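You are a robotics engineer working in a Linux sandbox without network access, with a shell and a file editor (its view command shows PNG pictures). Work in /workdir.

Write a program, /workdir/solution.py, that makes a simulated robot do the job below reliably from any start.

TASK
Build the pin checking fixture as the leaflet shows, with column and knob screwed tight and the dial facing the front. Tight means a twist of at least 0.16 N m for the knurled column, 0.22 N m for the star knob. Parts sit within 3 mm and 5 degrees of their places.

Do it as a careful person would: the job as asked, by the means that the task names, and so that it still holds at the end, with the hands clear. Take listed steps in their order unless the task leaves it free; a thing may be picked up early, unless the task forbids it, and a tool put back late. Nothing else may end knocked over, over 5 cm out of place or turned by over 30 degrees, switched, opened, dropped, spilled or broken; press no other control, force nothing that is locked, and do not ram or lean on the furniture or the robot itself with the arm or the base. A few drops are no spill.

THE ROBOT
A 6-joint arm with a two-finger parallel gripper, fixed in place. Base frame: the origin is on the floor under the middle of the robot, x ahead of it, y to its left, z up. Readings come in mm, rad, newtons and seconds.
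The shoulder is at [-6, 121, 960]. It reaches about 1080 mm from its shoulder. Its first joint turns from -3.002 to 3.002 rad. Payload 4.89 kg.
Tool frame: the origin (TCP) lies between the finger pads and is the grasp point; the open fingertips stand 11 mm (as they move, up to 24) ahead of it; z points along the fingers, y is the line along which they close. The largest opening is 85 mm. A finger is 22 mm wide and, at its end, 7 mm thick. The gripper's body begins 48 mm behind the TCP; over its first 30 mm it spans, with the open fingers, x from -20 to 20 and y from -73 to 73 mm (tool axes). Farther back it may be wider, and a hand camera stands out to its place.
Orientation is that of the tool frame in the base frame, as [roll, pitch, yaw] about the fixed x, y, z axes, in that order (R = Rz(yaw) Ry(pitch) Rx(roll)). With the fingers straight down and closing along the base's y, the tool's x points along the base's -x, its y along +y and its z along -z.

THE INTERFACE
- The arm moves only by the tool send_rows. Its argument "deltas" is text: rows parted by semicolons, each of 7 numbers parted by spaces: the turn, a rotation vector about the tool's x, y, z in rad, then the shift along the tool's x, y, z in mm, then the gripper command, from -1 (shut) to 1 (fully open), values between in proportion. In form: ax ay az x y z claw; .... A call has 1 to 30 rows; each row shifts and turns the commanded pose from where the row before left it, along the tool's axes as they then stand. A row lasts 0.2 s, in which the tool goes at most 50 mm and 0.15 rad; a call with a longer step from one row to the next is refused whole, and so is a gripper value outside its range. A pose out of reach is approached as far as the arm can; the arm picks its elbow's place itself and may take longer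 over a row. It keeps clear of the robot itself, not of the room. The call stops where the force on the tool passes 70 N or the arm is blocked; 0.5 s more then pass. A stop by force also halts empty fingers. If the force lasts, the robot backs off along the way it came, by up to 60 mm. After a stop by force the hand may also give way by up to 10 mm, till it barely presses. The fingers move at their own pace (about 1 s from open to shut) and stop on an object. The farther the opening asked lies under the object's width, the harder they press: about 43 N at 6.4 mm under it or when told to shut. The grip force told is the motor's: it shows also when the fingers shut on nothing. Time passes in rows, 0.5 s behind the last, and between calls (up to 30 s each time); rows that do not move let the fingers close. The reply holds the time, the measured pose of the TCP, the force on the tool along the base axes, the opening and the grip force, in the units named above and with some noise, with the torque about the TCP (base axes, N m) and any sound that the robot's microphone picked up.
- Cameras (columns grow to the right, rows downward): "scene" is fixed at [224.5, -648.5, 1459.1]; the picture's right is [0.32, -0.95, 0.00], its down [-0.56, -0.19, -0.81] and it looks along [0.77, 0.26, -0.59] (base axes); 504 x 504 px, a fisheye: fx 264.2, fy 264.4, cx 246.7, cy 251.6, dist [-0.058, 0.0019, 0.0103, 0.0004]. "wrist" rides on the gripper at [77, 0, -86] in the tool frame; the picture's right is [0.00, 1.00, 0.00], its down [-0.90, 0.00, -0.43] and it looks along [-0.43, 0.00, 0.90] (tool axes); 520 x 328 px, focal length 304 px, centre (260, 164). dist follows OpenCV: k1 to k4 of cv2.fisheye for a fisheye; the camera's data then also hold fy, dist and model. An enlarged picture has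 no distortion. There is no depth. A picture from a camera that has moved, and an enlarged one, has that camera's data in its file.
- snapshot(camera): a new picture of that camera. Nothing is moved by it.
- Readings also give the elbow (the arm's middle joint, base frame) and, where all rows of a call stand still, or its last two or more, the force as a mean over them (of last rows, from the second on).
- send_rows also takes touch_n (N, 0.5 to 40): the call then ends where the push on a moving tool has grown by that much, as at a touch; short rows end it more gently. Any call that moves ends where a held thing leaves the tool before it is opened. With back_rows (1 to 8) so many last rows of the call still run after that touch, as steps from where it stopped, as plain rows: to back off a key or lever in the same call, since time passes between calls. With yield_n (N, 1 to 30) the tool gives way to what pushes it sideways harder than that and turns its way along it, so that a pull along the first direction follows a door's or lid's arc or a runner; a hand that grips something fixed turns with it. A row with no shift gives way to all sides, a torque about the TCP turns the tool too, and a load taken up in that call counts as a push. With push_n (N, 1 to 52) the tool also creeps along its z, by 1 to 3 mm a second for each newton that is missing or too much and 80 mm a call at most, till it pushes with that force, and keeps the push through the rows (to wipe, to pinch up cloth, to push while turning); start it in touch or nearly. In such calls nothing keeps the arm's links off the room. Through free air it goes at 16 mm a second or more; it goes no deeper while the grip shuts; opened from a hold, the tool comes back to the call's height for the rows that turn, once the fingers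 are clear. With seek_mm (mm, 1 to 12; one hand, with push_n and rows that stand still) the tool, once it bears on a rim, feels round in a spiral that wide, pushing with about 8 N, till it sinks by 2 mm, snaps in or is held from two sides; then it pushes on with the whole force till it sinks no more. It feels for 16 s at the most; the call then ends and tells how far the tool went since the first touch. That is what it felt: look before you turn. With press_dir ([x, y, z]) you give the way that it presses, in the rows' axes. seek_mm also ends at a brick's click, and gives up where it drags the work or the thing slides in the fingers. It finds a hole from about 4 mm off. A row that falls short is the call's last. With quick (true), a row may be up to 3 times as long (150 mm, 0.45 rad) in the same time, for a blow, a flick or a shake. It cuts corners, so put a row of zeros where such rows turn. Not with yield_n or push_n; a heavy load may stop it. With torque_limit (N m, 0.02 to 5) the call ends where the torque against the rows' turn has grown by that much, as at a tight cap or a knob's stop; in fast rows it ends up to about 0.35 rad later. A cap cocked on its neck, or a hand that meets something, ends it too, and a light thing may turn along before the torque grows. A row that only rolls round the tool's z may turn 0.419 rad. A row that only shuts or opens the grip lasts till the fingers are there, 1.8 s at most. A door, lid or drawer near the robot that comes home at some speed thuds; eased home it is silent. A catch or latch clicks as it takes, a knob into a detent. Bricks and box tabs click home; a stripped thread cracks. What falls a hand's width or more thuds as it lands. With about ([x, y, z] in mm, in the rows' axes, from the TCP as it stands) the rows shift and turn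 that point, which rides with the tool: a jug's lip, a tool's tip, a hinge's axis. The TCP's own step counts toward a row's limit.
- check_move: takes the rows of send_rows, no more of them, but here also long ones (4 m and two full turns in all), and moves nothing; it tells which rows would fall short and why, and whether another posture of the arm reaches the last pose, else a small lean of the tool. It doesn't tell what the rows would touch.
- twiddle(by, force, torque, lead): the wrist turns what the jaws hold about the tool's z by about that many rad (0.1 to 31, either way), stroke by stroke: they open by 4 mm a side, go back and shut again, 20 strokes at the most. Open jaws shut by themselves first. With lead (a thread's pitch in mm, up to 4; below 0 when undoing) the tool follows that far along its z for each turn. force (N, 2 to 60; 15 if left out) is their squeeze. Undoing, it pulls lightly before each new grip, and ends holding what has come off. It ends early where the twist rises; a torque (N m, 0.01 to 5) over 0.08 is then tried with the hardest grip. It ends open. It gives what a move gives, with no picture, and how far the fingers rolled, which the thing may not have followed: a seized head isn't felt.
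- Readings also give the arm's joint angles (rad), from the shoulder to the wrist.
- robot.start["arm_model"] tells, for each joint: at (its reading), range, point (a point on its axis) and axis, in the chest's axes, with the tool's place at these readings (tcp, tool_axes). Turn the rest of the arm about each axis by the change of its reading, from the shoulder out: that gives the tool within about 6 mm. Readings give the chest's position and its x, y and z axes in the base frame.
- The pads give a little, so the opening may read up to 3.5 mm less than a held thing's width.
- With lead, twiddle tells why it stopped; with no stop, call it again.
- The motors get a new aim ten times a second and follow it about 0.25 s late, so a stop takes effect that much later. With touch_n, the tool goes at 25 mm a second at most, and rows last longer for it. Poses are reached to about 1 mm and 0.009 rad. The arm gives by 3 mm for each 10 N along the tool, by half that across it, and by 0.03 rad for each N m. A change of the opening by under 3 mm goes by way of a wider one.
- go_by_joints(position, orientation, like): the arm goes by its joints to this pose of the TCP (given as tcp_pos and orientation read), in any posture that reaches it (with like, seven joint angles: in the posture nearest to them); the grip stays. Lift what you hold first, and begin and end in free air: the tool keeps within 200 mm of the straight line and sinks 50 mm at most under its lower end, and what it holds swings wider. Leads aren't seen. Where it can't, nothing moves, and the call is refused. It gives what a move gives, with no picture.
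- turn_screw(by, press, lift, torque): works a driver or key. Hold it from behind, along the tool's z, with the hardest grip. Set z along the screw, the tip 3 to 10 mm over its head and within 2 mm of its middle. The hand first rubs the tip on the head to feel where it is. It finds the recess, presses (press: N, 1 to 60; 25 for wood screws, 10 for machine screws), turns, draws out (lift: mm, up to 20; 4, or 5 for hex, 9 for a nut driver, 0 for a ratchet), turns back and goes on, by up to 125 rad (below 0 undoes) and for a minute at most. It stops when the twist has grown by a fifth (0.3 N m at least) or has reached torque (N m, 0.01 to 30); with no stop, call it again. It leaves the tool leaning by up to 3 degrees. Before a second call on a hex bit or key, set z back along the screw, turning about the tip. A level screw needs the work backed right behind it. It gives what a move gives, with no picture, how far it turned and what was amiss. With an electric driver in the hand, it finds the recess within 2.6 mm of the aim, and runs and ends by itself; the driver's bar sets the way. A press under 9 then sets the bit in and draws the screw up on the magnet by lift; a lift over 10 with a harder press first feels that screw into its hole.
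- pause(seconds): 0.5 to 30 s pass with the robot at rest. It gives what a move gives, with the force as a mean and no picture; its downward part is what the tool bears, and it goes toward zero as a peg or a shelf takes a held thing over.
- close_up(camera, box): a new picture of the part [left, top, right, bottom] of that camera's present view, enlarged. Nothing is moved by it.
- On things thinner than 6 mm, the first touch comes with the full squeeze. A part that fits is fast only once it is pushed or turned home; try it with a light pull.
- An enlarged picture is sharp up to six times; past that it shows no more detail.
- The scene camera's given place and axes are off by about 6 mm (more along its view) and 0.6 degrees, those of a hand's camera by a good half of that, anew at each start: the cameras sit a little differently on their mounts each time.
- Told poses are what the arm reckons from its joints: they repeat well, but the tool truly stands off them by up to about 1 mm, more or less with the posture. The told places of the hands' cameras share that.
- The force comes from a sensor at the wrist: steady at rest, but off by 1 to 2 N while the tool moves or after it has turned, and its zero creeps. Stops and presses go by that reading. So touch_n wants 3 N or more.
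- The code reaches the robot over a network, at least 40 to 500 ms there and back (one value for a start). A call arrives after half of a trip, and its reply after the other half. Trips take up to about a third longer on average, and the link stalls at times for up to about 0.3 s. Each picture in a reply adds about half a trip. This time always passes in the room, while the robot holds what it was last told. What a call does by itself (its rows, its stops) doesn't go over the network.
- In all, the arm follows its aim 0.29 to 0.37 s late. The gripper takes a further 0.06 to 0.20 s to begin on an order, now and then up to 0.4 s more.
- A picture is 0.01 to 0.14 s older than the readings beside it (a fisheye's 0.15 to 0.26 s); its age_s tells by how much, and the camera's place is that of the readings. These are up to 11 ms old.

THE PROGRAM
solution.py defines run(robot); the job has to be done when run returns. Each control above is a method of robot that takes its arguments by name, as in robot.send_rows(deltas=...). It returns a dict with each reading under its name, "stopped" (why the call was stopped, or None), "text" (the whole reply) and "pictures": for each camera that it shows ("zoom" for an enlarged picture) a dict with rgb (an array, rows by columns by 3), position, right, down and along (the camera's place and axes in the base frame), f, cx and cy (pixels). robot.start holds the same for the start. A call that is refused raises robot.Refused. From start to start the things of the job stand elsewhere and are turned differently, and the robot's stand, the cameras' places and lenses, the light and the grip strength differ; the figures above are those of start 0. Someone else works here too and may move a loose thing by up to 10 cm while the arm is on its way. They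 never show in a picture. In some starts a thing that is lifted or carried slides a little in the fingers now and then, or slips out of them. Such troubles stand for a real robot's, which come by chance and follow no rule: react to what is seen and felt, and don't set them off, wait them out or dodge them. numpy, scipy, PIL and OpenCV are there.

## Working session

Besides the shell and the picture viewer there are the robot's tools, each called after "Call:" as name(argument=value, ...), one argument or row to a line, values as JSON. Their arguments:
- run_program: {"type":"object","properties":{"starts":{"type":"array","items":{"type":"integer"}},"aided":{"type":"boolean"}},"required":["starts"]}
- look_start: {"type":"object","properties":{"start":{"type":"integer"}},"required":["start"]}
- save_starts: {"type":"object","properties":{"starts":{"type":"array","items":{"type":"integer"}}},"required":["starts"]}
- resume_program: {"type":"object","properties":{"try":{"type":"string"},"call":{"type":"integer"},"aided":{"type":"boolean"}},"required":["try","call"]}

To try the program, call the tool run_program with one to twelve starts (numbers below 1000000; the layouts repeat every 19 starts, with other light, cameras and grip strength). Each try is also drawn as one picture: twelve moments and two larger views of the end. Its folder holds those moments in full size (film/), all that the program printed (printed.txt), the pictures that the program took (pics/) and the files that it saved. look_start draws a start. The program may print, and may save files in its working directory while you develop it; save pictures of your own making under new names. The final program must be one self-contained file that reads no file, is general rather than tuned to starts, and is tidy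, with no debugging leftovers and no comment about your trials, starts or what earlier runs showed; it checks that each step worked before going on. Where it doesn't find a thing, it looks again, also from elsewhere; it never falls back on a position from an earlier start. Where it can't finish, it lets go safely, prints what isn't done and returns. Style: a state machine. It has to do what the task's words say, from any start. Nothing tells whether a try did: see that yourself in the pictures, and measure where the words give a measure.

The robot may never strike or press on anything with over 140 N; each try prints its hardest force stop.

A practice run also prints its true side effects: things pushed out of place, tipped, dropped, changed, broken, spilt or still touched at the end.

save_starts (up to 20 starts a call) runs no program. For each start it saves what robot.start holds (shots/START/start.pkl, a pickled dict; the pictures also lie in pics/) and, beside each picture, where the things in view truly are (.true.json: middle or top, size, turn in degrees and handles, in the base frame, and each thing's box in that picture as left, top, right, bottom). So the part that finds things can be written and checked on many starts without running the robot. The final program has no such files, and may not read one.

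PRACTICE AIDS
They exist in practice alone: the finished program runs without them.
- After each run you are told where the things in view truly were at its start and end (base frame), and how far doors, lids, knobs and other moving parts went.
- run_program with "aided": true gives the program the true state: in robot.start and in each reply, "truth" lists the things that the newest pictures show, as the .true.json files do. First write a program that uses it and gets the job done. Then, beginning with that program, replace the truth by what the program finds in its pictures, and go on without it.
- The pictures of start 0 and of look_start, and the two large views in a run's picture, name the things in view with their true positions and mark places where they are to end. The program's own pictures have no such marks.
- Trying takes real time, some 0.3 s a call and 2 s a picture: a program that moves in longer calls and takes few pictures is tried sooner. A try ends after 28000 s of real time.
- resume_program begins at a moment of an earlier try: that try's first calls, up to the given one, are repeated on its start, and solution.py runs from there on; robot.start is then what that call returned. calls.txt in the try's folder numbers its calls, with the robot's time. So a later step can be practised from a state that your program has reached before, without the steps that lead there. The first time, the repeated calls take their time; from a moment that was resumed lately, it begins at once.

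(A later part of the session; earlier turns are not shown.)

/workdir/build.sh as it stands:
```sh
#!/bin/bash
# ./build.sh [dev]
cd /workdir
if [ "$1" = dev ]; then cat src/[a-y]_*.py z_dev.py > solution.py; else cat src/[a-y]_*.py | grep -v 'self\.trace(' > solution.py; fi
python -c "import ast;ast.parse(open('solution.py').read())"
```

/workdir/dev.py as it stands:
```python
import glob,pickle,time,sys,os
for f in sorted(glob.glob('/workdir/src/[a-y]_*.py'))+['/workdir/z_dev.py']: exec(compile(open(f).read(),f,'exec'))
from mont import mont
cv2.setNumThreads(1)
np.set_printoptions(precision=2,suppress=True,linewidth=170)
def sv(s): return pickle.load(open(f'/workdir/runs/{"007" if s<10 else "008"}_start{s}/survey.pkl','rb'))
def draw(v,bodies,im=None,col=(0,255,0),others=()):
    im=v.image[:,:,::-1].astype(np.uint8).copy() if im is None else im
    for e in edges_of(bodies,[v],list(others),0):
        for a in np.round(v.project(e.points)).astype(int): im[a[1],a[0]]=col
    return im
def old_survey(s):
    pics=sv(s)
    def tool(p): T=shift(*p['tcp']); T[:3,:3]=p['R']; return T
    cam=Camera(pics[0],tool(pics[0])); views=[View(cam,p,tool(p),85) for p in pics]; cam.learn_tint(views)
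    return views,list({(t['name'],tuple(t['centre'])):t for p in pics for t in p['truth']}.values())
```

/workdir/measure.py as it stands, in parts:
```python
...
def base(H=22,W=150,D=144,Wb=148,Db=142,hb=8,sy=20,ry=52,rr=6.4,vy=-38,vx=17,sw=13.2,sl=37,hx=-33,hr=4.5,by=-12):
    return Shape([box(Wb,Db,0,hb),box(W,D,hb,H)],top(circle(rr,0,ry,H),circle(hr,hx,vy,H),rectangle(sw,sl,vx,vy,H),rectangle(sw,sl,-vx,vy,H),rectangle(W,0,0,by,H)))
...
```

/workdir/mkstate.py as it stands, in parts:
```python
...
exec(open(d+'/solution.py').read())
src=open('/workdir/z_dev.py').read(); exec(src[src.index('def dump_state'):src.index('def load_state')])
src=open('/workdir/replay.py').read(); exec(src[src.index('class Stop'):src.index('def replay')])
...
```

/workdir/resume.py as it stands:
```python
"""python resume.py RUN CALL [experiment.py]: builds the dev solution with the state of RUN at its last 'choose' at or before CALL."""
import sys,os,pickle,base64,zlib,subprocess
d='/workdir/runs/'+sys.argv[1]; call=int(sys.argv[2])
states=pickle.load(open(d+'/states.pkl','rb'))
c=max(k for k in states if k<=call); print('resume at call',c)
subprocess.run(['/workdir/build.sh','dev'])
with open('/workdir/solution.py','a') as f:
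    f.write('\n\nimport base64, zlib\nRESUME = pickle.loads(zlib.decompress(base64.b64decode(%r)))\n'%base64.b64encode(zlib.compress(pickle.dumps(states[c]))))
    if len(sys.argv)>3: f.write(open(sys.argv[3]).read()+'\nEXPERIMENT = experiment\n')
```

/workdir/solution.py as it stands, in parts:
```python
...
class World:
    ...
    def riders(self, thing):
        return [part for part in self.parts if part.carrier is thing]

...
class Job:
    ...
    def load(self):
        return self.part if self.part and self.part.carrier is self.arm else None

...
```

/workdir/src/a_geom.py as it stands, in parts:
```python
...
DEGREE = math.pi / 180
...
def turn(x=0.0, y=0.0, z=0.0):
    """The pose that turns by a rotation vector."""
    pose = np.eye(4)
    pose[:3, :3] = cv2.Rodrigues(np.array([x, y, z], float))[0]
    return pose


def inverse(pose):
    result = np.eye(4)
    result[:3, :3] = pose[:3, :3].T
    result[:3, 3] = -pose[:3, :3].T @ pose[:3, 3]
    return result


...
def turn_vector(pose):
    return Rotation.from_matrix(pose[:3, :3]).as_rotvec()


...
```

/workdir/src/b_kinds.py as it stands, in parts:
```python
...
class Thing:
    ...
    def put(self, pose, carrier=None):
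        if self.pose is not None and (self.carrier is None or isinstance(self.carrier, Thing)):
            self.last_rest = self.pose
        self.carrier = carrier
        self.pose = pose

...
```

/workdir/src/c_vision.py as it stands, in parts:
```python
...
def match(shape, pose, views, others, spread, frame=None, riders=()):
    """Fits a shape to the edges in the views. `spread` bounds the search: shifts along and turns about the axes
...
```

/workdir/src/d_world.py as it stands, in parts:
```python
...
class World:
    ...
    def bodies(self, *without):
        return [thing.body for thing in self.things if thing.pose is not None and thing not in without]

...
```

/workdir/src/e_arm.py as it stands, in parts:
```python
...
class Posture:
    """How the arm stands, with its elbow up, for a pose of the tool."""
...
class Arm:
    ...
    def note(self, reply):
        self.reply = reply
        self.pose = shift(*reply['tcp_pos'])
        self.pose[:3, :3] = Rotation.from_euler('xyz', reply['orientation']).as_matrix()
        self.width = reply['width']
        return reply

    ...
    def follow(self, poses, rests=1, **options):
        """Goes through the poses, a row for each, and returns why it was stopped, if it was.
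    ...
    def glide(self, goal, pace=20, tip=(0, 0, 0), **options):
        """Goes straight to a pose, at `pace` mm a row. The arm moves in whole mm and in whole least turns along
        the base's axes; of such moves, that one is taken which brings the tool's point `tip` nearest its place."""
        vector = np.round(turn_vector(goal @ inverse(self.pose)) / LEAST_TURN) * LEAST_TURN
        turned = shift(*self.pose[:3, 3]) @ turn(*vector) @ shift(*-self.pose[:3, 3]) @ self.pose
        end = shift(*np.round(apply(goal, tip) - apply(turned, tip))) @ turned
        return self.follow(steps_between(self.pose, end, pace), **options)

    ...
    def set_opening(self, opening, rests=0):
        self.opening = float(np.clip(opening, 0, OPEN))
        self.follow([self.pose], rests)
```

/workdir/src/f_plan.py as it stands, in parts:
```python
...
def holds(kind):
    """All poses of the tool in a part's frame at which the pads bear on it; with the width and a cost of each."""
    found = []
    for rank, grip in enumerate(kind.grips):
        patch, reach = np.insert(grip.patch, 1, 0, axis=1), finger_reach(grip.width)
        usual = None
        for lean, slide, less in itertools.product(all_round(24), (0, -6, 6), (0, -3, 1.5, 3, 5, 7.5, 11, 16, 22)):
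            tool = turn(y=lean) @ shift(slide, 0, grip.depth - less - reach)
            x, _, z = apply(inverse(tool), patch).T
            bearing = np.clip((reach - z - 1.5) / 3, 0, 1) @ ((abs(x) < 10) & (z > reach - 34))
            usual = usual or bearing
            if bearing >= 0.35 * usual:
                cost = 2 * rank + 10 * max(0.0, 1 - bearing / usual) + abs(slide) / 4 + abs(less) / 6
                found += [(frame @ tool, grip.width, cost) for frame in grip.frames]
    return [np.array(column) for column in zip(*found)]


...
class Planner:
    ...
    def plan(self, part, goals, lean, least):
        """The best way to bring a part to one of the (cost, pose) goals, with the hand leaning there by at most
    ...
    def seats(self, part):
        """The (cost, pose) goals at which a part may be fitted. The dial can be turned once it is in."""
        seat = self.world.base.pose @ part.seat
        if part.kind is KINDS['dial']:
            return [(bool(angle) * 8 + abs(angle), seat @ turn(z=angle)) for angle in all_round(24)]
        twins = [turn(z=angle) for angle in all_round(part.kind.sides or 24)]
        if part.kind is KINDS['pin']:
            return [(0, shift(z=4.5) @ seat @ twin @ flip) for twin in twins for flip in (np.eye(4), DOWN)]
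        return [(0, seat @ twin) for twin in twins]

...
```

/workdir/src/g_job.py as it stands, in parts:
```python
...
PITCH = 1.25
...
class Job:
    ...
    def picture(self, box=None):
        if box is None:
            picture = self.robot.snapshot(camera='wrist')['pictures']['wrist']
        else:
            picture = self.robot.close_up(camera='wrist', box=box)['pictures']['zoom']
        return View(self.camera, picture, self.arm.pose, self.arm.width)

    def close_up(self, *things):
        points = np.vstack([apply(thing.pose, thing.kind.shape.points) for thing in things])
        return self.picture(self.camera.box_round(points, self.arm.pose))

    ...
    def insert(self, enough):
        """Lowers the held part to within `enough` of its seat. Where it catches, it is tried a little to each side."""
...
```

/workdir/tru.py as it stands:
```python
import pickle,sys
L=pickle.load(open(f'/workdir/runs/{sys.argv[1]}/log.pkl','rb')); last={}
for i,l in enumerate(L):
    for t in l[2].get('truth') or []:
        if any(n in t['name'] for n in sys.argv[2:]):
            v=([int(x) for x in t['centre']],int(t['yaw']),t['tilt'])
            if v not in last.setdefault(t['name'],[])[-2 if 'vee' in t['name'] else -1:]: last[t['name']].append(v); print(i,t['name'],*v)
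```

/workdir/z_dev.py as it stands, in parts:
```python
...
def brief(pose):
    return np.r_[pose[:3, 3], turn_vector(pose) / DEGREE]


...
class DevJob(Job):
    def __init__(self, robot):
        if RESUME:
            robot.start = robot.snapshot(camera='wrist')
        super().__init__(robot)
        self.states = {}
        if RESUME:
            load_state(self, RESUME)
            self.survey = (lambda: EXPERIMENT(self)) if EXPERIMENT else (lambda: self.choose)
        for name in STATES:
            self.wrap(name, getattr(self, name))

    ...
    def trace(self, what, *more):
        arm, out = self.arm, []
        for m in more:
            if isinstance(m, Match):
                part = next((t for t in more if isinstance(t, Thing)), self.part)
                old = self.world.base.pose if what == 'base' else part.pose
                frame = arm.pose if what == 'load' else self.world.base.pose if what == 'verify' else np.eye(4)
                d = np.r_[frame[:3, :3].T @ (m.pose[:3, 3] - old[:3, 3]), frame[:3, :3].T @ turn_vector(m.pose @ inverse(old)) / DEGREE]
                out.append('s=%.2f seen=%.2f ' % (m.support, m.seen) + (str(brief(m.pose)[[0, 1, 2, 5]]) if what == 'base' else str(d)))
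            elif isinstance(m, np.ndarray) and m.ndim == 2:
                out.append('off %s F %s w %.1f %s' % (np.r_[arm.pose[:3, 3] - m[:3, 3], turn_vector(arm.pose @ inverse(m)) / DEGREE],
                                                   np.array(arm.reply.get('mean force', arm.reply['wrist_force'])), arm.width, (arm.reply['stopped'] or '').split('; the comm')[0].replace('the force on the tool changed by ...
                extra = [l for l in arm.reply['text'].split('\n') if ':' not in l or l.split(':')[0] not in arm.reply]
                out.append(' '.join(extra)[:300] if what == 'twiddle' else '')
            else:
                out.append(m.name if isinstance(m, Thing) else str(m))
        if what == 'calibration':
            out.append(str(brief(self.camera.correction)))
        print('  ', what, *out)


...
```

```bash
cd /workdir; sed -i 's/shift(z=4.5) @ seat @ twin @ flip/shift(z=6) @ seat @ twin @ flip/; s/(0, -6, 6), (0, -3, 1.5/(0, -4, 4, -8, 8), (0, -3, 1.5/; s/bearing >= 0.35 \* usual/bearing >= 0.2 * usual/' src/f_plan.py; time OMP_NUM_THREADS=1 timeout 560 python t_plan.py | tr '\n' '|'; python resume.py 019_start3 321 exp1.py
```

```text
0 gauge:L60 yaw0 |1 gauge:L60 yaw0 |2 washer:MOVE L30  gauge:L60 yaw-0 |3 washer:MOVE L30  gauge:L60 yaw0 |4 block:d4  gauge:L60 yaw-0 |5 left vee block:NONE stop:d8 2s gauge:L60 yaw-0 |6 gauge:L45 yaw0 |7 block:L15  gauge:MOVE L15 4s|8 gauge:L45 yaw-0 |9 gauge:L60 yaw0 |10 block:MOVE L30  gauge:L45 yaw0 |11 gauge:MOVE |12 gauge:L45 yaw0 |13 gauge:L45 yaw-0 |14 gauge:L45 yaw-0 |15 bush:d8  gauge:MOVE |16 washer:MOVE L30  knob:MOVE L15  gauge:L45 yaw-0 |17 gauge:L60 yaw-0 |18 gauge:MOVE |resume at call 321
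real	0m57.560s
user	1m48.369s
sys	0m0.943s
```

Call:
resume_program(
  try="019_start3",
  call=321,
  aided=true,
)

```text
start 3: the program crashed; ended at 670 s after 1 calls; force stops 0; side effects: none; picture: runs/020_start3/film.png
truly, at the start (base frame, mm): fixture base middle [566.0, 21.0, 759.0], turned 30.0 degrees; vee block middle [702.0, 440.0, 753.0], turned 53.0 degrees; vee block middle [531.0, 463.0, 753.0], turned 93.0 degrees; reference pin middle [517.0, 554.0, 763.0], turned -27.0 degrees; guide rod middle [723.0, 88.0, 788.0], turned -92.0 degrees; height sleeve middle [652.0, 388.0, 750.0], turned -34.0 degrees; gauge arm middle [884.0, -51.0, 747.0], turned -171.0 degrees; dial gauge middle [629.0, 280.0, 750.0], turned 33.0 degrees; knurled column middle [663.0, 494.0, 783.0], turned 32.0 degrees; star knob middle [660.0, 576.0, 752.0], turned -54.0 degrees
truly, at the end (base frame, mm): fixture base middle [566.0, 21.0, 759.0], turned 30.0 degrees; vee block middle [570.0, -20.0, 771.0], turned 30.0 degrees; reference pin middle [585.0, -11.0, 786.0], turned -62.0 degrees; end stop middle [557.0, -28.0, 776.0], turned 103.0 degrees; guide rod middle [540.0, 66.0, 790.0], turned 150.0 degrees; height sleeve middle [556.0, 39.0, 804.0], turned -93.0 degrees; gauge arm middle [563.0, 27.0, 821.0], turned 31.0 degrees; thick washer middle [556.0, 38.0, 833.0], turned 15.0 degrees; brass bush middle [449.0, 157.0, 751.0], turned 152.0 degrees; dial gauge middle [629.0, 280.0, 750.0], turned 33.0 degrees; knurled column middle [556.0, 39.0, 808.0], turned 64.0 degrees; star knob middle [660.0, 576.0, 752.0], turned -54.0 degrees; parts block middle [721.0, 8.0, 767.0], turned -92.0 degrees; blue plug middle [675.0, -227.0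, 747.0], turned -90.0 degrees; blue lead middle [536.0, -295.0, 743.0]
Traceback (most recent call last):
  File "solution.py", line 1889, in run
    job = DevJob(robot)
  File "solution.py", line 1812, in __init__
    super().__init__(robot)
    ~~~~~~~~~~~~~~~~^^^^^^^
  File "solution.py", line 1335, in __init__
    self.arm = Arm(robot)
               ~~~^^^^^^^
  File "solution.py", line 1057, in __init__
    self.note(robot.start)
    ~~~~~~~~~^^^^^^^^^^^^^
  File "solution.py", line 1061, in note
    self.pose = shift(*reply['tcp_pos'])
                       ~~~~~^^^^^^^^^^^
KeyError: 'tcp_pos'
```

```bash
cd /workdir; python - <<'E'
s=open('z_dev.py').read()
s=s.replace("            robot.start = robot.snapshot(camera='wrist')\n","            robot.start = dict(robot.pause(seconds=0.5), pictures=robot.snapshot(camera='wrist')['pictures'])\n")
open('z_dev.py','w').write(s)
E
python resume.py 019_start3 321 exp1.py
```

```text
resume at call 321
```

Call:
resume_program(
  try="019_start3",
  call=321,
  aided=true,
)

```text
start 3: the program crashed; ended at 671 s after 2 calls; force stops 0; side effects: none; picture: runs/021_start3/film.png
truly, at the start (base frame, mm): fixture base middle [566.0, 21.0, 759.0], turned 30.0 degrees; vee block middle [702.0, 440.0, 753.0], turned 53.0 degrees; vee block middle [531.0, 463.0, 753.0], turned 93.0 degrees; reference pin middle [517.0, 554.0, 763.0], turned -27.0 degrees; guide rod middle [723.0, 88.0, 788.0], turned -92.0 degrees; height sleeve middle [652.0, 388.0, 750.0], turned -34.0 degrees; gauge arm middle [884.0, -51.0, 747.0], turned -171.0 degrees; dial gauge middle [629.0, 280.0, 750.0], turned 33.0 degrees; knurled column middle [663.0, 494.0, 783.0], turned 32.0 degrees; star knob middle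 [660.0, 576.0, 752.0], turned -54.0 degrees
truly, at the end (base frame, mm): fixture base middle [566.0, 21.0, 759.0], turned 30.0 degrees; vee block middle [570.0, -20.0, 771.0], turned 30.0 degrees; reference pin middle [585.0, -11.0, 786.0], turned -62.0 degrees; end stop middle [557.0, -28.0, 776.0], turned 103.0 degrees; guide rod middle [540.0, 66.0, 790.0], turned 150.0 degrees; height sleeve middle [556.0, 39.0, 804.0], turned -93.0 degrees; gauge arm middle [563.0, 27.0, 821.0], turned 31.0 degrees; thick washer middle [556.0, 38.0, 833.0], turned 15.0 degrees; brass bush middle [449.0, 157.0, 751.0], turned 152.0 degrees; dial gauge middle [629.0, 280.0, 750.0], turned 33.0 degrees; knurled column middle [556.0, 39.0, 808.0], turned 64.0 degrees; star knob middle [660.0, 576.0, 752.0], turned -54.0 degrees; parts block middle [721.0, 8.0, 767.0], turned -92.0 degrees; blue plug middle [675.0, -227.0, 747.0], turned -90.0 degrees; blue lead middle [536.0, -295.0, 743.0]
Traceback (most recent call last):
  File "solution.py", line 1889, in run
    job = DevJob(robot)
  File "solution.py", line 1815, in __init__
    load_state(self, RESUME)
    ~~~~~~~~~~^^^^^^^^^^^^^^
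  File "solution.py", line 1797, in load_state
    t.carrier, t.place, (t.last_seen, t.last_rest), t.false_leads = named.get(carrier), place, last_seen, leads
                        ^^^^^^^^^^^^^^^^^^^^^^^^^^
TypeError: cannot unpack non-iterable NoneType object
```

```bash
cd /workdir; python - <<'E'
import pickle
p='runs/019_start3/states.pkl'; S=pickle.load(open(p,'rb'))
for s in S.values(): s['things']={n:(c,pl,(None,None),l) for n,(c,pl,_,l) in s['things'].items()}
pickle.dump(S,open(p,'wb'))
E
python resume.py 019_start3 321 exp1.py; python - <<'E'
import pickle
g={}; exec(open('/workdir/solution.py').read(),g)
st=pickle.load(open('/workdir/shots/3/start.pkl','rb'))
class R:
    start=st
    def pause(self,**k): return st
    def snapshot(self,**k): return st
j=g['DevJob'](R()); print([t.name for t in j.world.riders(j.world.base)])
E
```

```text
resume at call 321
['left vee block', 'right vee block', 'end stop', 'reference pin', 'knurled column', 'guide rod', 'height sleeve', 'gauge arm', 'thick washer']
```

Call:
resume_program(
  try="019_start3",
  call=321,
  aided=true,
)

```text
start 3: the program ran to its end; ended at 948 s after 39 calls; force stops 0; side effects: none; picture: runs/022_start3/film.png
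truly, at the start (base frame, mm): fixture base middle [566.0, 21.0, 759.0], turned 30.0 degrees; vee block middle [702.0, 440.0, 753.0], turned 53.0 degrees; vee block middle [531.0, 463.0, 753.0], turned 93.0 degrees; reference pin middle [517.0, 554.0, 763.0], turned -27.0 degrees; guide rod middle [723.0, 88.0, 788.0], turned -92.0 degrees; height sleeve middle [652.0, 388.0, 750.0], turned -34.0 degrees; gauge arm middle [884.0, -51.0, 747.0], turned -171.0 degrees; dial gauge middle [629.0, 280.0, 750.0], turned 33.0 degrees; knurled column middle [663.0, 494.0, 783.0], turned 32.0 degrees; star knob middle [660.0, 576.0, 752.0], turned -54.0 degrees
truly, at the end (base frame, mm): fixture base middle [566.0, 22.0, 759.0], turned 30.0 degrees; vee block middle [570.0, -20.0, 771.0], turned 30.0 degrees; reference pin middle [585.0, -11.0, 785.0], turned -60.0 degrees; end stop middle [557.0, -28.0, 776.0], turned 103.0 degrees; guide rod middle [540.0, 66.0, 790.0], turned 149.0 degrees; height sleeve middle [556.0, 39.0, 804.0], turned -91.0 degrees; gauge arm middle [563.0, 27.0, 821.0], turned 31.0 degrees; thick washer middle [556.0, 39.0, 833.0], turned 16.0 degrees; brass bush middle [449.0, 157.0, 751.0], turned 152.0 degrees; dial gauge middle [629.0, 280.0, 750.0], turned 33.0 degrees; knurled column middle [556.0, 39.0, 808.0], turned 66.0 degrees; star knob middle [556.0, 39.0, 850.0], turned 131.0 degrees; parts block middle [721.0, 8.0, 767.0], turned -92.0 degrees; blue lead middle [536.0, -295.0, 743.0]; leaflet middle [933.0, 259.0, 873.0], turned -97.0 degrees; diameter gauge head middle [805.0, -315.0, 788.0], turned -90.0 degrees
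```

```bash
cd /workdir; sed -n '/>> screw/,$p' runs/022_start3/trace.txt | cut -c1-230; python tru.py 022_start3 column 'gauge arm' washer
```

```text
0 gauge arm [563, 27, 821] 31 1
0 thick washer [556, 38, 833] 15 1
0 knurled column [556, 39, 808] 64 0
28 gauge arm [563, 27, 821] 31 0
28 thick washer [556, 39, 833] 15 0
32 gauge arm [563, 27, 821] 33 0
32 thick washer [556, 39, 833] 17 0
32 knurled column [556, 39, 808] 66 0
34 gauge arm [563, 27, 821] 32 0
34 thick washer [556, 39, 833] 16 0
34 knurled column [556, 39, 808] 65 0
36 gauge arm [564, 28, 821] 36 0
36 thick washer [556, 39, 833] 20 0
36 knurled column [556, 39, 808] 70 0
38 gauge arm [563, 27, 821] 31 0
38 thick washer [556, 39, 833] 16 0
38 knurled column [556, 39, 808] 66 0
```

```bash
cd /workdir; tail -16 runs/022_start3/trace.txt | cut -c1-250; python tru.py 019_start3 column | tail -12;  python tru.py 018_start6 column | tail -8; python - <<'E'
import pickle
L=pickle.load(open('/workdir/runs/022_start3/log.pkl','rb'))
print([t for t in L[-1][2]['truth'] if 'column' in t['name'] or 'knob' in t['name']])
E
```

```text
  tw {'by': 31, 'lead': 1.25, 'torque': 0.07} 16.93 6 None 875.2
run down arm [-0.   -0.18  0.23  1.63  0.25  0.02] s=0.94 seen=0.65 [(' rod', [540.0, 66.0, 790.0], 150.0, 0), (' arm', [563.0, 27.0, 821.0], 31.0, 1), ('knob', [556.0, 39.0, 854.0], -100.0, 0)]
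  tw {'by': 31, 'lead': 1.25, 'torque': 0.07} 15.708 6 None 873.0
run down arm [ 0.15 -0.3   0.74  1.14 -0.59  0.19] s=0.90 seen=0.66 [(' rod', [540.0, 66.0, 790.0], 150.0, 0), (' arm', [563.0, 27.0, 821.0], 31.0, 1), ('knob', [556.0, 39.0, 851.0], 80.0, 0)]
  tw {'by': 31, 'lead': 1.25, 'torque': 0.07} 4.904 4 the twist at the wrist rose to the torque asked for 872.5
run down arm [ 0.64  0.44  0.66  0.5  -1.63  0.54] s=0.95 seen=0.58 [(' rod', [540.0, 66.0, 790.0], 150.0, 0), (' arm', [563.0, 27.0, 821.0], 31.0, 0), ('knob', [556.0, 39.0, 850.0], 154.0, 0)]
  tw {'by': 6, 'lead': 1.25, 'torque': 0.15} 0.017 2 the twist at the wrist rose to the torque asked for 872.7
torque 0.15 arm [ 0.65  0.35  0.64  0.3  -1.37  0.54] s=0.96 seen=0.59 [(' rod', [540.0, 66.0, 790.0], 150.0, 0), (' arm', [563.0, 27.0, 821.0], 31.0, 0), ('knob', [556.0, 39.0, 850.0], 145.0, 0)]
  tw {'by': 6, 'lead': 1.25, 'torque': 0.26} 0.0 2 the twist at the wrist rose to the torque asked for 872.8
torque 0.26 arm [ 1.23  0.34  0.49  0.05 -1.22  2.36] s=0.97 seen=0.61 [(' rod', [539.0, 66.0, 790.0], 150.0, 1), (' arm', [563.0, 27.0, 821.0], 33.0, 0), ('knob', [556.0, 39.0, 850.0], 131.0, 0)]
  tw {'by': 6, 'lead': 1.25, 'torque': 0.36} 0.0 2 the twist at the wrist rose to the torque asked for 873.0
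torque 0.36 arm [ 1.02  0.18  0.47  0.09 -1.18  1.82] s=0.96 seen=0.60 [(' rod', [539.0, 66.0, 790.0], 150.0, 0), (' arm', [563.0, 27.0, 821.0], 32.0, 0), ('knob', [556.0, 39.0, 850.0], 121.0, 0)]
  tw {'by': -1.0, 'lead': -1.25, 'force': 40, 'torque': 0.6} -0.995 1 None 873.3
undone arm [ 1.96  0.47  0.59  0.39 -1.94  5.33] s=0.94 seen=0.48 [(' rod', [539.0, 66.0, 791.0], 149.0, 2), (' arm', [564.0, 28.0, 821.0], 36.0, 0), ('knob', [556.0, 39.0, 850.0], 179.0, 0)]
  tw {'by': 6, 'lead': 1.25, 'torque': 0.3} 0.524 2 the twist at the wrist rose to the torque asked for 873.5
again arm [ 1.01  0.38  0.71 -0.14 -1.7   0.95] s=0.98 seen=0.56 [(' rod', [540.0, 66.0, 790.0], 149.0, 0), (' arm', [563.0, 27.0, 821.0], 31.0, 0), ('knob', [556.0, 39.0, 850.0], 131.0, 0)]
0 knurled column [663, 494, 783] 32 0
162 knurled column [663, 494, 809] 32 0
163 knurled column [554, 39, 917] 64 0
165 knurled column [555, 39, 837] 64 0
168 knurled column [556, 39, 824] 64 0
169 knurled column [556, 38, 824] 64 0
170 knurled column [556, 39, 813] 64 0
171 knurled column [556, 39, 809] 24 0
172 knurled column [556, 39, 808] 64 0
344 knurled column [556, 39, 808] 66 0
166 knurled column [613, 109, 825] -90 0
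167 knurled column [614, 110, 813] -89 0
168 knurled column [614, 110, 809] -89 0
169 knurled column [614, 110, 808] -90 0
320 knurled column [614, 110, 808] -89 0
348 knurled column [614, 110, 808] -88 0
349 knurled column [614, 110, 808] -89 0
378 knurled column [614, 110, 808] -88 0
[{'name': 'knurled column', 'centre': [556.0, 39.0, 808.0], 'size': [26.0, 26.0, 86.0], 'yaw': 66.0, 'tilt': 0, 'foot_top_z': [764.0, 851.0]}, {'name': 'star knob', 'centre': [556.0, 39.0, 850.0], 'size': [39.0, 34.0, 25.0], 'yaw': 131.0, 'tilt': 0, 'foot_top_z': [837.0, 862.0]}]
```

```bash
cd /workdir; cat > exp2.py <<'E'
def experiment(job):
    w, arm = job.world, job.arm
    def truth():
        return [(t['name'][-4:], t['centre'][2], t['yaw']) for t in job.robot.log[-1][2].get('truth') or [] if t['name'] in ('fixture base', 'knurled column')]
    def tw(**kw):
        r = arm.note(job.robot.twiddle(**kw))
        print('  tw', kw, r['fingers rolled'], r['strokes'], r['stopped'], r['tcp_pos'][2], 'roll %.2f' % Posture(arm.pose).roll, truth())
        return r['stopped']
    def screw():
        part = job.part
        job.insert(part.kind.entry - 3)
        part.put(w.base.pose @ job.plan.goal)
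        job.picture()
        for _ in range(5):
            if tw(by=31, lead=PITCH, torque=0.07): break
        roll = Posture(arm.pose).roll
        arm.glide(arm.pose @ turn(z=-1.0 - roll))
        print('open', arm.reply['wrist_torque'], arm.reply['wrist_force'], 'roll %.2f' % Posture(arm.pose).roll)
        arm.set_opening(0, 2)
        print('shut', arm.reply['wrist_torque'], arm.reply['wrist_force'], arm.width, truth())
        start = arm.pose
        for k in range(1, 19):
            arm.follow([arm.pose @ turn(z=0.027 * j) for j in range(1, 5)], 2)
            print('%.1f deg' % (turn_vector(inverse(start) @ arm.pose)[2] / DEGREE), arm.reply['wrist_torque'], arm.reply['wrist_force'], arm.reply['stopped'], truth(), [k for k in arm.reply if 'sound' in k or 'hear' in k])
        arm.set_opening(40, 2)
        print('open', arm.reply['wrist_torque'], truth())
        return None
    job.screw = screw
    return job.choose
E
python resume.py 019_start3 150 exp2.py
```

```text
resume at call 150
```

Call:
resume_program(
  try="019_start3",
  call=150,
  aided=true,
)

```text
start 3: the program ran to its end; ended at 436 s after 46 calls; force stops 0; side effects: none; picture: runs/023_start3/film.png
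truly, at the start (base frame, mm): fixture base middle [566.0, 21.0, 759.0], turned 30.0 degrees; vee block middle [702.0, 440.0, 753.0], turned 53.0 degrees; vee block middle [531.0, 463.0, 753.0], turned 93.0 degrees; reference pin middle [517.0, 554.0, 763.0], turned -27.0 degrees; guide rod middle [723.0, 88.0, 788.0], turned -92.0 degrees; height sleeve middle [652.0, 388.0, 750.0], turned -34.0 degrees; gauge arm middle [884.0, -51.0, 747.0], turned -171.0 degrees; dial gauge middle [629.0, 280.0, 750.0], turned 33.0 degrees; knurled column middle [663.0, 494.0, 783.0], turned 32.0 degrees; star knob middle [660.0, 576.0, 752.0], turned -54.0 degrees
truly, at the end (base frame, mm): fixture base middle [566.0, 21.0, 759.0], turned 30.0 degrees; vee block middle [570.0, -20.0, 771.0], turned 30.0 degrees; vee block middle [600.0, -3.0, 771.0], turned 30.0 degrees; reference pin middle [585.0, -11.0, 786.0], turned -61.0 degrees; end stop middle [557.0, -28.0, 776.0], turned 103.0 degrees; guide rod middle [723.0, 88.0, 788.0], turned -92.0 degrees; gauge arm middle [884.0, -51.0, 747.0], turned -171.0 degrees; dial gauge middle [629.0, 280.0, 750.0], turned 33.0 degrees; knurled column middle [556.0, 39.0, 808.0], turned 99.0 degrees; parts block middle [721.0, 8.0, 767.0], turned -92.0 degrees; blue lead middle [536.0, -295.0, 743.0]; leaflet middle [933.0, 259.0, 873.0], turned -97.0 degrees; diameter gauge head middle [805.0, -315.0, 788.0], turned -90.0 degrees
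```

```bash
cd /workdir; tail -25 runs/023_start3/trace.txt | cut -c1-200; grep -i -E 'crack|sound|click' runs/023_start3/calls.txt | head; python - <<'E'
import pickle
L=pickle.load(open('/workdir/runs/023_start3/log.pkl','rb'))
print(set(k for l in L for k in l[2]))
E
```

```text
   hover off [ 0.1   0.24 17.35 -0.19 -0.16 -0.15] F [ 0.7  0.7 -1.4] w 25.2  
   touch off [-0.    0.04  6.05 -0.19 -0.16 -0.21] F [ 0.1 -0.2 -3. ] w 25.2 stopped in row 16: touch 
  tw {'by': 31, 'lead': 1.25, 'torque': 0.07} 18.85 7 None 809.4 roll 2.68 [('base', 759.0, 30.0), ('lumn', 809.0, 60.0)]
  tw {'by': 31, 'lead': 1.25, 'torque': 0.07} 5.358 4 the twist at the wrist rose to the torque asked for 808.2 roll 1.28 [('base', 759.0, 30.0), ('lumn', 808.0, 81.0)]
open [-0.19, 0.05, 0.01] [0.2, 1.6, 1.5] roll -1.00
shut [-0.21, 0.13, 0.02] [0.7, 1.9, 1.5] 25.2 [('base', 759.0, 30.0), ('lumn', 808.0, -150.0)]
6.0 deg [-0.14, 0.0, 0.03] [0.1, 1.3, 0.9] None [('base', 759.0, 30.0), ('lumn', 808.0, -156.0)] []
12.3 deg [-0.05, 0.02, 0.01] [0.1, 0.7, 1.1] None [('base', 759.0, 30.0), ('lumn', 808.0, -163.0)] []
18.5 deg [-0.07, 0.0, 0.03] [0.1, 0.6, 0.4] None [('base', 759.0, 30.0), ('lumn', 808.0, -169.0)] []
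24.9 deg [0.0, 0.08, 0.01] [0.6, 0.1, 0.7] None [('base', 759.0, 30.0), ('lumn', 808.0, -175.0)] []
30.8 deg [0.03, -0.07, 0.0] [-0.4, -0.2, 0.3] None [('base', 759.0, 30.0), ('lumn', 808.0, 179.0)] []
37.1 deg [0.04, -0.03, 0.01] [-0.3, -0.4, 0.0] None [('base', 759.0, 30.0), ('lumn', 808.0, 173.0)] []
43.4 deg [0.03, 0.06, 0.0] [-0.2, -0.3, 0.1] None [('base', 759.0, 30.0), ('lumn', 808.0, 166.0)] []
49.7 deg [0.08, -0.05, 0.01] [-0.4, -0.9, -0.9] None [('base', 759.0, 30.0), ('lumn', 808.0, 160.0)] []
55.8 deg [0.05, -0.02, 0.01] [-0.2, -0.6, -0.7] None [('base', 759.0, 30.0), ('lumn', 808.0, 154.0)] []
62.2 deg [0.11, -0.08, 0.02] [-0.6, -1.1, -0.7] None [('base', 759.0, 30.0), ('lumn', 808.0, 148.0)] []
68.1 deg [0.08, -0.09, 0.0] [-0.6, -0.9, -1.0] None [('base', 759.0, 30.0), ('lumn', 808.0, 142.0)] []
74.3 deg [0.11, -0.13, 0.0] [-1.0, -1.2, -1.2] None [('base', 759.0, 30.0), ('lumn', 808.0, 136.0)] []
80.8 deg [0.16, -0.11, -0.02] [-1.1, -1.8, -1.2] None [('base', 759.0, 30.0), ('lumn', 808.0, 129.0)] []
86.6 deg [0.18, -0.09, -0.03] [-0.9, -2.0, -1.9] None [('base', 759.0, 30.0), ('lumn', 808.0, 123.0)] []
93.0 deg [0.22, -0.1, -0.02] [-0.9, -2.1, -1.7] None [('base', 759.0, 30.0), ('lumn', 808.0, 117.0)] []
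99.4 deg [0.21, -0.18, -0.03] [-1.6, -2.2, -2.2] None [('base', 759.0, 30.0), ('lumn', 808.0, 111.0)] []
105.5 deg [0.23, -0.09, -0.03] [-0.9, -2.4, -2.5] None [('base', 759.0, 30.0), ('lumn', 808.0, 105.0)] []
111.7 deg [0.27, -0.17, -0.03] [-1.4, -2.8, -3.1] None [('base', 759.0, 30.0), ('lumn', 808.0, 99.0)] []
open [0.26, -0.17, -0.04] [('base', 759.0, 30.0), ('lumn', 808.0, 99.0)]
{'finger_force', 'joint angles', 'chest axes', 'chest position', 'arm_model', 'fingers rolled', 'stopped', 'elbow', '3.53 times; it has an f, cx and cy of its own', 'wrist_torque', 'wrist_force', 'taken', 'mean force', "joints allow a turn about the tool's z of", 'tcp_pos', 'text', '1.81 times; it has an f, cx and cy of its own', 'width', 'pictures', 'truth', 'strokes', '1.53 times; it has an f, cx and cy of its own', 'orientation', 'stopped in row 16', 'time', '3.28 times; it has an f, cx and cy of its own'}
```

```bash
cd /workdir; sed -i 's/        roll = Posture(arm.pose).roll/        arm.opening = arm.width\n        roll = Posture(arm.pose).roll/; s/for k in range(1, 19):/for k in range(1, 17):/' exp2.py; sed -i "s/\[k for k in arm.reply if 'sound' in k or 'hear' in k\]/[k for k in arm.reply if k not in job.robot.start and k not in ('mean force', 'stopped')]/" exp2.py; python resume.py 019_start3 150 exp2.py
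```

```text
resume at call 150
```

Call:
resume_program(
  try="019_start3",
  call=150,
  aided=true,
)

```text
start 3: the program ran to its end; ended at 434 s after 44 calls; force stops 0; side effects: none; picture: runs/024_start3/film.png
truly, at the start (base frame, mm): fixture base middle [566.0, 21.0, 759.0], turned 30.0 degrees; vee block middle [702.0, 440.0, 753.0], turned 53.0 degrees; vee block middle [531.0, 463.0, 753.0], turned 93.0 degrees; reference pin middle [517.0, 554.0, 763.0], turned -27.0 degrees; guide rod middle [723.0, 88.0, 788.0], turned -92.0 degrees; height sleeve middle [652.0, 388.0, 750.0], turned -34.0 degrees; gauge arm middle [884.0, -51.0, 747.0], turned -171.0 degrees; dial gauge middle [629.0, 280.0, 750.0], turned 33.0 degrees; knurled column middle [663.0, 494.0, 783.0], turned 32.0 degrees; star knob middle [660.0, 576.0, 752.0], turned -54.0 degrees
truly, at the end (base frame, mm): fixture base middle [566.0, 21.0, 759.0], turned 30.0 degrees; vee block middle [570.0, -20.0, 771.0], turned 30.0 degrees; vee block middle [599.0, -3.0, 771.0], turned 30.0 degrees; reference pin middle [585.0, -11.0, 786.0], turned -60.0 degrees; end stop middle [557.0, -28.0, 776.0], turned 103.0 degrees; guide rod middle [723.0, 88.0, 788.0], turned -92.0 degrees; gauge arm middle [884.0, -51.0, 747.0], turned -171.0 degrees; dial gauge middle [629.0, 280.0, 750.0], turned 33.0 degrees; knurled column middle [556.0, 39.0, 808.0], turned 63.0 degrees; parts block middle [721.0, 8.0, 767.0], turned -92.0 degrees; blue lead middle [536.0, -295.0, 743.0]; leaflet middle [933.0, 259.0, 873.0], turned -97.0 degrees; diameter gauge head middle [805.0, -315.0, 788.0], turned -90.0 degrees
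```

```bash
cd /workdir; tail -21 runs/024_start3/trace.txt | cut -c1-200
```

```text
  tw {'by': 31, 'lead': 1.25, 'torque': 0.07} 18.85 7 None 808.8 roll 2.67 [('base', 759.0, 30.0), ('lumn', 809.0, 61.0)]
  tw {'by': 31, 'lead': 1.25, 'torque': 0.07} 5.358 4 the twist at the wrist rose to the torque asked for 808.1 roll 1.32 [('base', 759.0, 30.0), ('lumn', 808.0, 78.0)]
open [-0.1, 0.02, 0.02] [0.1, 1.1, 1.5] roll -1.00
shut [-0.02, 0.05, 0.02] [-1.5, 2.5, 1.0] 26.0 [('base', 759.0, 30.0), ('lumn', 808.0, 78.0)]
5.8 deg [0.07, 0.04, 0.22] [-1.5, 3.0, 1.3] None [('base', 759.0, 30.0), ('lumn', 808.0, 74.0)] ["joints allow a turn about the tool's z of"]
12.0 deg [-0.05, 0.02, 0.15] [-3.6, 0.9, 1.3] None [('base', 759.0, 30.0), ('lumn', 808.0, 74.0)] ["joints allow a turn about the tool's z of"]
18.2 deg [0.06, 0.17, 0.23] [-2.7, 0.5, 1.2] None [('base', 759.0, 30.0), ('lumn', 808.0, 73.0)] ["joints allow a turn about the tool's z of"]
24.3 deg [-0.03, -0.06, 0.23] [-4.4, 3.3, 0.7] None [('base', 759.0, 30.0), ('lumn', 808.0, 68.0)] ["joints allow a turn about the tool's z of"]
30.3 deg [0.26, 0.18, 0.31] [-3.5, 2.5, 0.6] None [('base', 759.0, 30.0), ('lumn', 808.0, 63.0)] ["joints allow a turn about the tool's z of"]
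36.4 deg [0.06, 0.14, 0.38] [-3.6, 3.0, 0.6] None [('base', 759.0, 30.0), ('lumn', 808.0, 63.0)] ["joints allow a turn about the tool's z of"]
42.9 deg [0.29, 0.06, 0.28] [-3.7, 2.2, 0.1] None [('base', 759.0, 30.0), ('lumn', 808.0, 63.0)] ["joints allow a turn about the tool's z of"]
48.9 deg [0.25, 0.06, 0.22] [-3.3, 2.1, 0.0] None [('base', 759.0, 30.0), ('lumn', 808.0, 63.0)] ["joints allow a turn about the tool's z of"]
55.5 deg [0.34, -0.03, 0.06] [-0.7, 1.9, -0.8] None [('base', 759.0, 30.0), ('lumn', 808.0, 63.0)] ["joints allow a turn about the tool's z of"]
61.3 deg [0.15, -0.02, 0.29] [-0.9, 2.6, -1.0] None [('base', 759.0, 30.0), ('lumn', 808.0, 63.0)] ["joints allow a turn about the tool's z of"]
67.4 deg [0.33, 0.0, 0.34] [-1.1, 1.7, -1.2] None [('base', 759.0, 30.0), ('lumn', 808.0, 63.0)] ["joints allow a turn about the tool's z of"]
73.7 deg [0.33, -0.11, 0.25] [-4.0, 1.1, -0.7] None [('base', 759.0, 30.0), ('lumn', 808.0, 63.0)] ["joints allow a turn about the tool's z of"]
80.1 deg [0.39, -0.03, 0.16] [-0.2, 0.9, -1.6] None [('base', 759.0, 30.0), ('lumn', 808.0, 63.0)] ["joints allow a turn about the tool's z of"]
86.4 deg [0.35, -0.17, 0.04] [1.7, -1.3, -1.5] None [('base', 759.0, 30.0), ('lumn', 808.0, 63.0)] ["joints allow a turn about the tool's z of"]
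92.0 deg [0.28, -0.16, 0.43] [-0.9, -2.9, -2.2] None [('base', 759.0, 30.0), ('lumn', 808.0, 63.0)] ["joints allow a turn about the tool's z of"]
98.5 deg [0.26, -0.1, 0.3] [-1.5, -1.8, -2.5] None [('base', 759.0, 30.0), ('lumn', 808.0, 63.0)] ["joints allow a turn about the tool's z of"]
open [0.23, -0.12, -0.05] [('base', 759.0, 30.0), ('lumn', 808.0, 63.0)]
```

```bash
cd /workdir; cat > exp1.py <<'E'
def experiment(job):
    w, arm = job.world, job.arm
    def truth():
        return [(t['name'][-4:], t['yaw']) for t in job.robot.log[-1][2].get('truth') or [] if t['name'] in ('gauge arm', 'star knob', 'knurled column', 'fixture base')]
    def look(tag):
        v = job.close_up(w.base, w.named['gauge arm'])
        a = w.named['gauge arm']
        f = match(a.kind.shape, a.pose, [v], w.bodies(a), (1.5, 1.5, 1, 0.03, 0.05, 0.07))
        off = inverse(w.base.pose @ a.seat) @ f.pose
        print(tag, 'arm', brief(off), 's=%.2f seen=%.2f' % (f.support, f.seen), truth())
    def tw(**kw):
        r = arm.note(job.robot.twiddle(**kw))
        arm.opening = arm.width
        print('  tw', kw, r['fingers rolled'], r['strokes'], r['stopped'], r['tcp_pos'][2])
        return r['stopped']
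    def screw():
        part = job.part
        job.insert(part.kind.entry - 3)
        part.put(w.base.pose @ job.plan.goal)
        for _ in range(5):
            if tw(by=31, lead=PITCH, torque=0.07): break
        look('run down')
        roll = Posture(arm.pose).roll
        arm.glide(arm.pose @ turn(z=-round(roll / (math.pi / 3)) * math.pi / 3))
        look('rolled')
        for limit in (0.3, 0.45):
            zero = arm.reply['wrist_torque'][2]
            print('open', arm.reply['wrist_torque'], arm.reply['wrist_force'])
            arm.set_opening(0, 2)
            print('shut', arm.reply['wrist_torque'], arm.reply['wrist_force'], arm.width, truth())
            start = arm.pose
            for k in range(1, 14):
                arm.follow([arm.pose @ turn(z=0.027 * j) for j in range(1, 4)], 2)
                print('%.1f deg' % (turn_vector(inverse(start) @ arm.pose)[2] / DEGREE), arm.reply['wrist_torque'], arm.reply['wrist_force'], arm.reply['stopped'], truth())
                if arm.reply['wrist_torque'][2] - zero > limit: break
            arm.set_opening(50, 2)
            look('opened')
        return None
    job.screw = screw
    return job.choose
E
python resume.py 019_start3 321 exp1.py
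```

```text
resume at call 321
```

Call:
resume_program(
  try="019_start3",
  call=321,
  aided=true,
)

```text
start 3: the program ran to its end; ended at 923 s after 52 calls; force stops 0; side effects: none; picture: runs/025_start3/film.png
truly, at the start (base frame, mm): fixture base middle [566.0, 21.0, 759.0], turned 30.0 degrees; vee block middle [702.0, 440.0, 753.0], turned 53.0 degrees; vee block middle [531.0, 463.0, 753.0], turned 93.0 degrees; reference pin middle [517.0, 554.0, 763.0], turned -27.0 degrees; guide rod middle [723.0, 88.0, 788.0], turned -92.0 degrees; height sleeve middle [652.0, 388.0, 750.0], turned -34.0 degrees; gauge arm middle [884.0, -51.0, 747.0], turned -171.0 degrees; dial gauge middle [629.0, 280.0, 750.0], turned 33.0 degrees; knurled column middle [663.0, 494.0, 783.0], turned 32.0 degrees; star knob middle [660.0, 576.0, 752.0], turned -54.0 degrees
truly, at the end (base frame, mm): fixture base middle [566.0, 21.0, 759.0], turned 30.0 degrees; end stop middle [557.0, -28.0, 776.0], turned 103.0 degrees; guide rod middle [540.0, 66.0, 790.0], turned 150.0 degrees; gauge arm middle [563.0, 27.0, 821.0], turned 30.0 degrees; thick washer middle [556.0, 39.0, 833.0], turned 15.0 degrees; dial gauge middle [629.0, 280.0, 750.0], turned 33.0 degrees; knurled column middle [556.0, 39.0, 808.0], turned 64.0 degrees; star knob middle [556.0, 39.0, 850.0], turned 121.0 degrees; parts block middle [721.0, 8.0, 767.0], turned -92.0 degrees; blue lead middle [536.0, -295.0, 743.0]; leaflet middle [933.0, 259.0, 873.0], turned -97.0 degrees; diameter gauge head middle [805.0, -315.0, 788.0], turned -90.0 degrees
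```

```bash
cd /workdir; sed -n '/ touch off/,$p' runs/025_start3/trace.txt | cut -c1-200
```

```text
   touch off [0.26 0.24 8.51 0.03 0.21 0.15] F [-0.8  1.3  0.6] w 33.6 stopped in row 12: touch 
  tw {'by': 31, 'lead': 1.25, 'torque': 0.07} 16.93 6 None 875.6
  tw {'by': 31, 'lead': 1.25, 'torque': 0.07} 15.708 6 None 873.7
  tw {'by': 31, 'lead': 1.25, 'torque': 0.07} 4.904 4 the twist at the wrist rose to the torque asked for 873.3
run down arm [ 0.44  0.23  0.65  0.4  -1.55  0.46] s=0.95 seen=0.60 [('base', 30.0), (' arm', 31.0), ('lumn', 64.0), ('knob', 152.0)]
rolled arm [ 0.44  0.23  0.64  0.41 -1.55  0.47] s=0.95 seen=0.60 [('base', 30.0), (' arm', 31.0), ('lumn', 64.0), ('knob', 152.0)]
open [-0.06, 0.05, 0.02] [0.4, 1.1, 1.4]
shut [-0.09, 0.09, 0.02] [0.7, 1.3, 1.2] 33.6 [('base', 30.0), (' arm', 31.0), ('lumn', 64.0), ('knob', 152.0)]
4.1 deg [-0.07, 0.11, 0.12] [0.7, 0.9, 0.8] None [('base', 30.0), (' arm', 31.0), ('lumn', 64.0), ('knob', 148.0)]
8.9 deg [-0.13, 0.11, 0.14] [0.7, 1.2, 0.6] None [('base', 30.0), (' arm', 31.0), ('lumn', 64.0), ('knob', 143.0)]
13.3 deg [-0.14, 0.08, 0.18] [0.5, 1.3, 0.7] None [('base', 30.0), (' arm', 31.0), ('lumn', 64.0), ('knob', 138.0)]
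17.9 deg [-0.11, 0.09, 0.2] [0.5, 1.0, 0.3] None [('base', 30.0), (' arm', 31.0), ('lumn', 64.0), ('knob', 134.0)]
22.4 deg [-0.09, 0.03, 0.28] [0.1, 0.7, 0.2] None [('base', 30.0), (' arm', 31.0), ('lumn', 64.0), ('knob', 129.0)]
26.8 deg [-0.26, 0.09, 0.35] [0.4, 0.6, -0.1] None [('base', 30.0), (' arm', 30.0), ('lumn', 64.0), ('knob', 125.0)]
opened arm [ 0.66  0.03  0.35 -0.2  -1.4   0.28] s=0.94 seen=0.59 [('base', 30.0), (' arm', 31.0), ('lumn', 64.0), ('knob', 125.0)]
open [0.02, 0.05, 0.0] [0.2, 0.2, 0.8]
shut [0.02, 0.05, 0.08] [1.1, 0.7, 0.7] 33.9 [('base', 30.0), (' arm', 30.0), ('lumn', 64.0), ('knob', 125.0)]
4.0 deg [-0.01, 0.07, 0.46] [0.4, 0.0, 0.3] None [('base', 30.0), (' arm', 30.0), ('lumn', 64.0), ('knob', 121.0)]
opened arm [ 0.65  0.03  0.67  0.38 -1.06  0.14] s=0.93 seen=0.60 [('base', 30.0), (' arm', 30.0), ('lumn', 64.0), ('knob', 121.0)]
```

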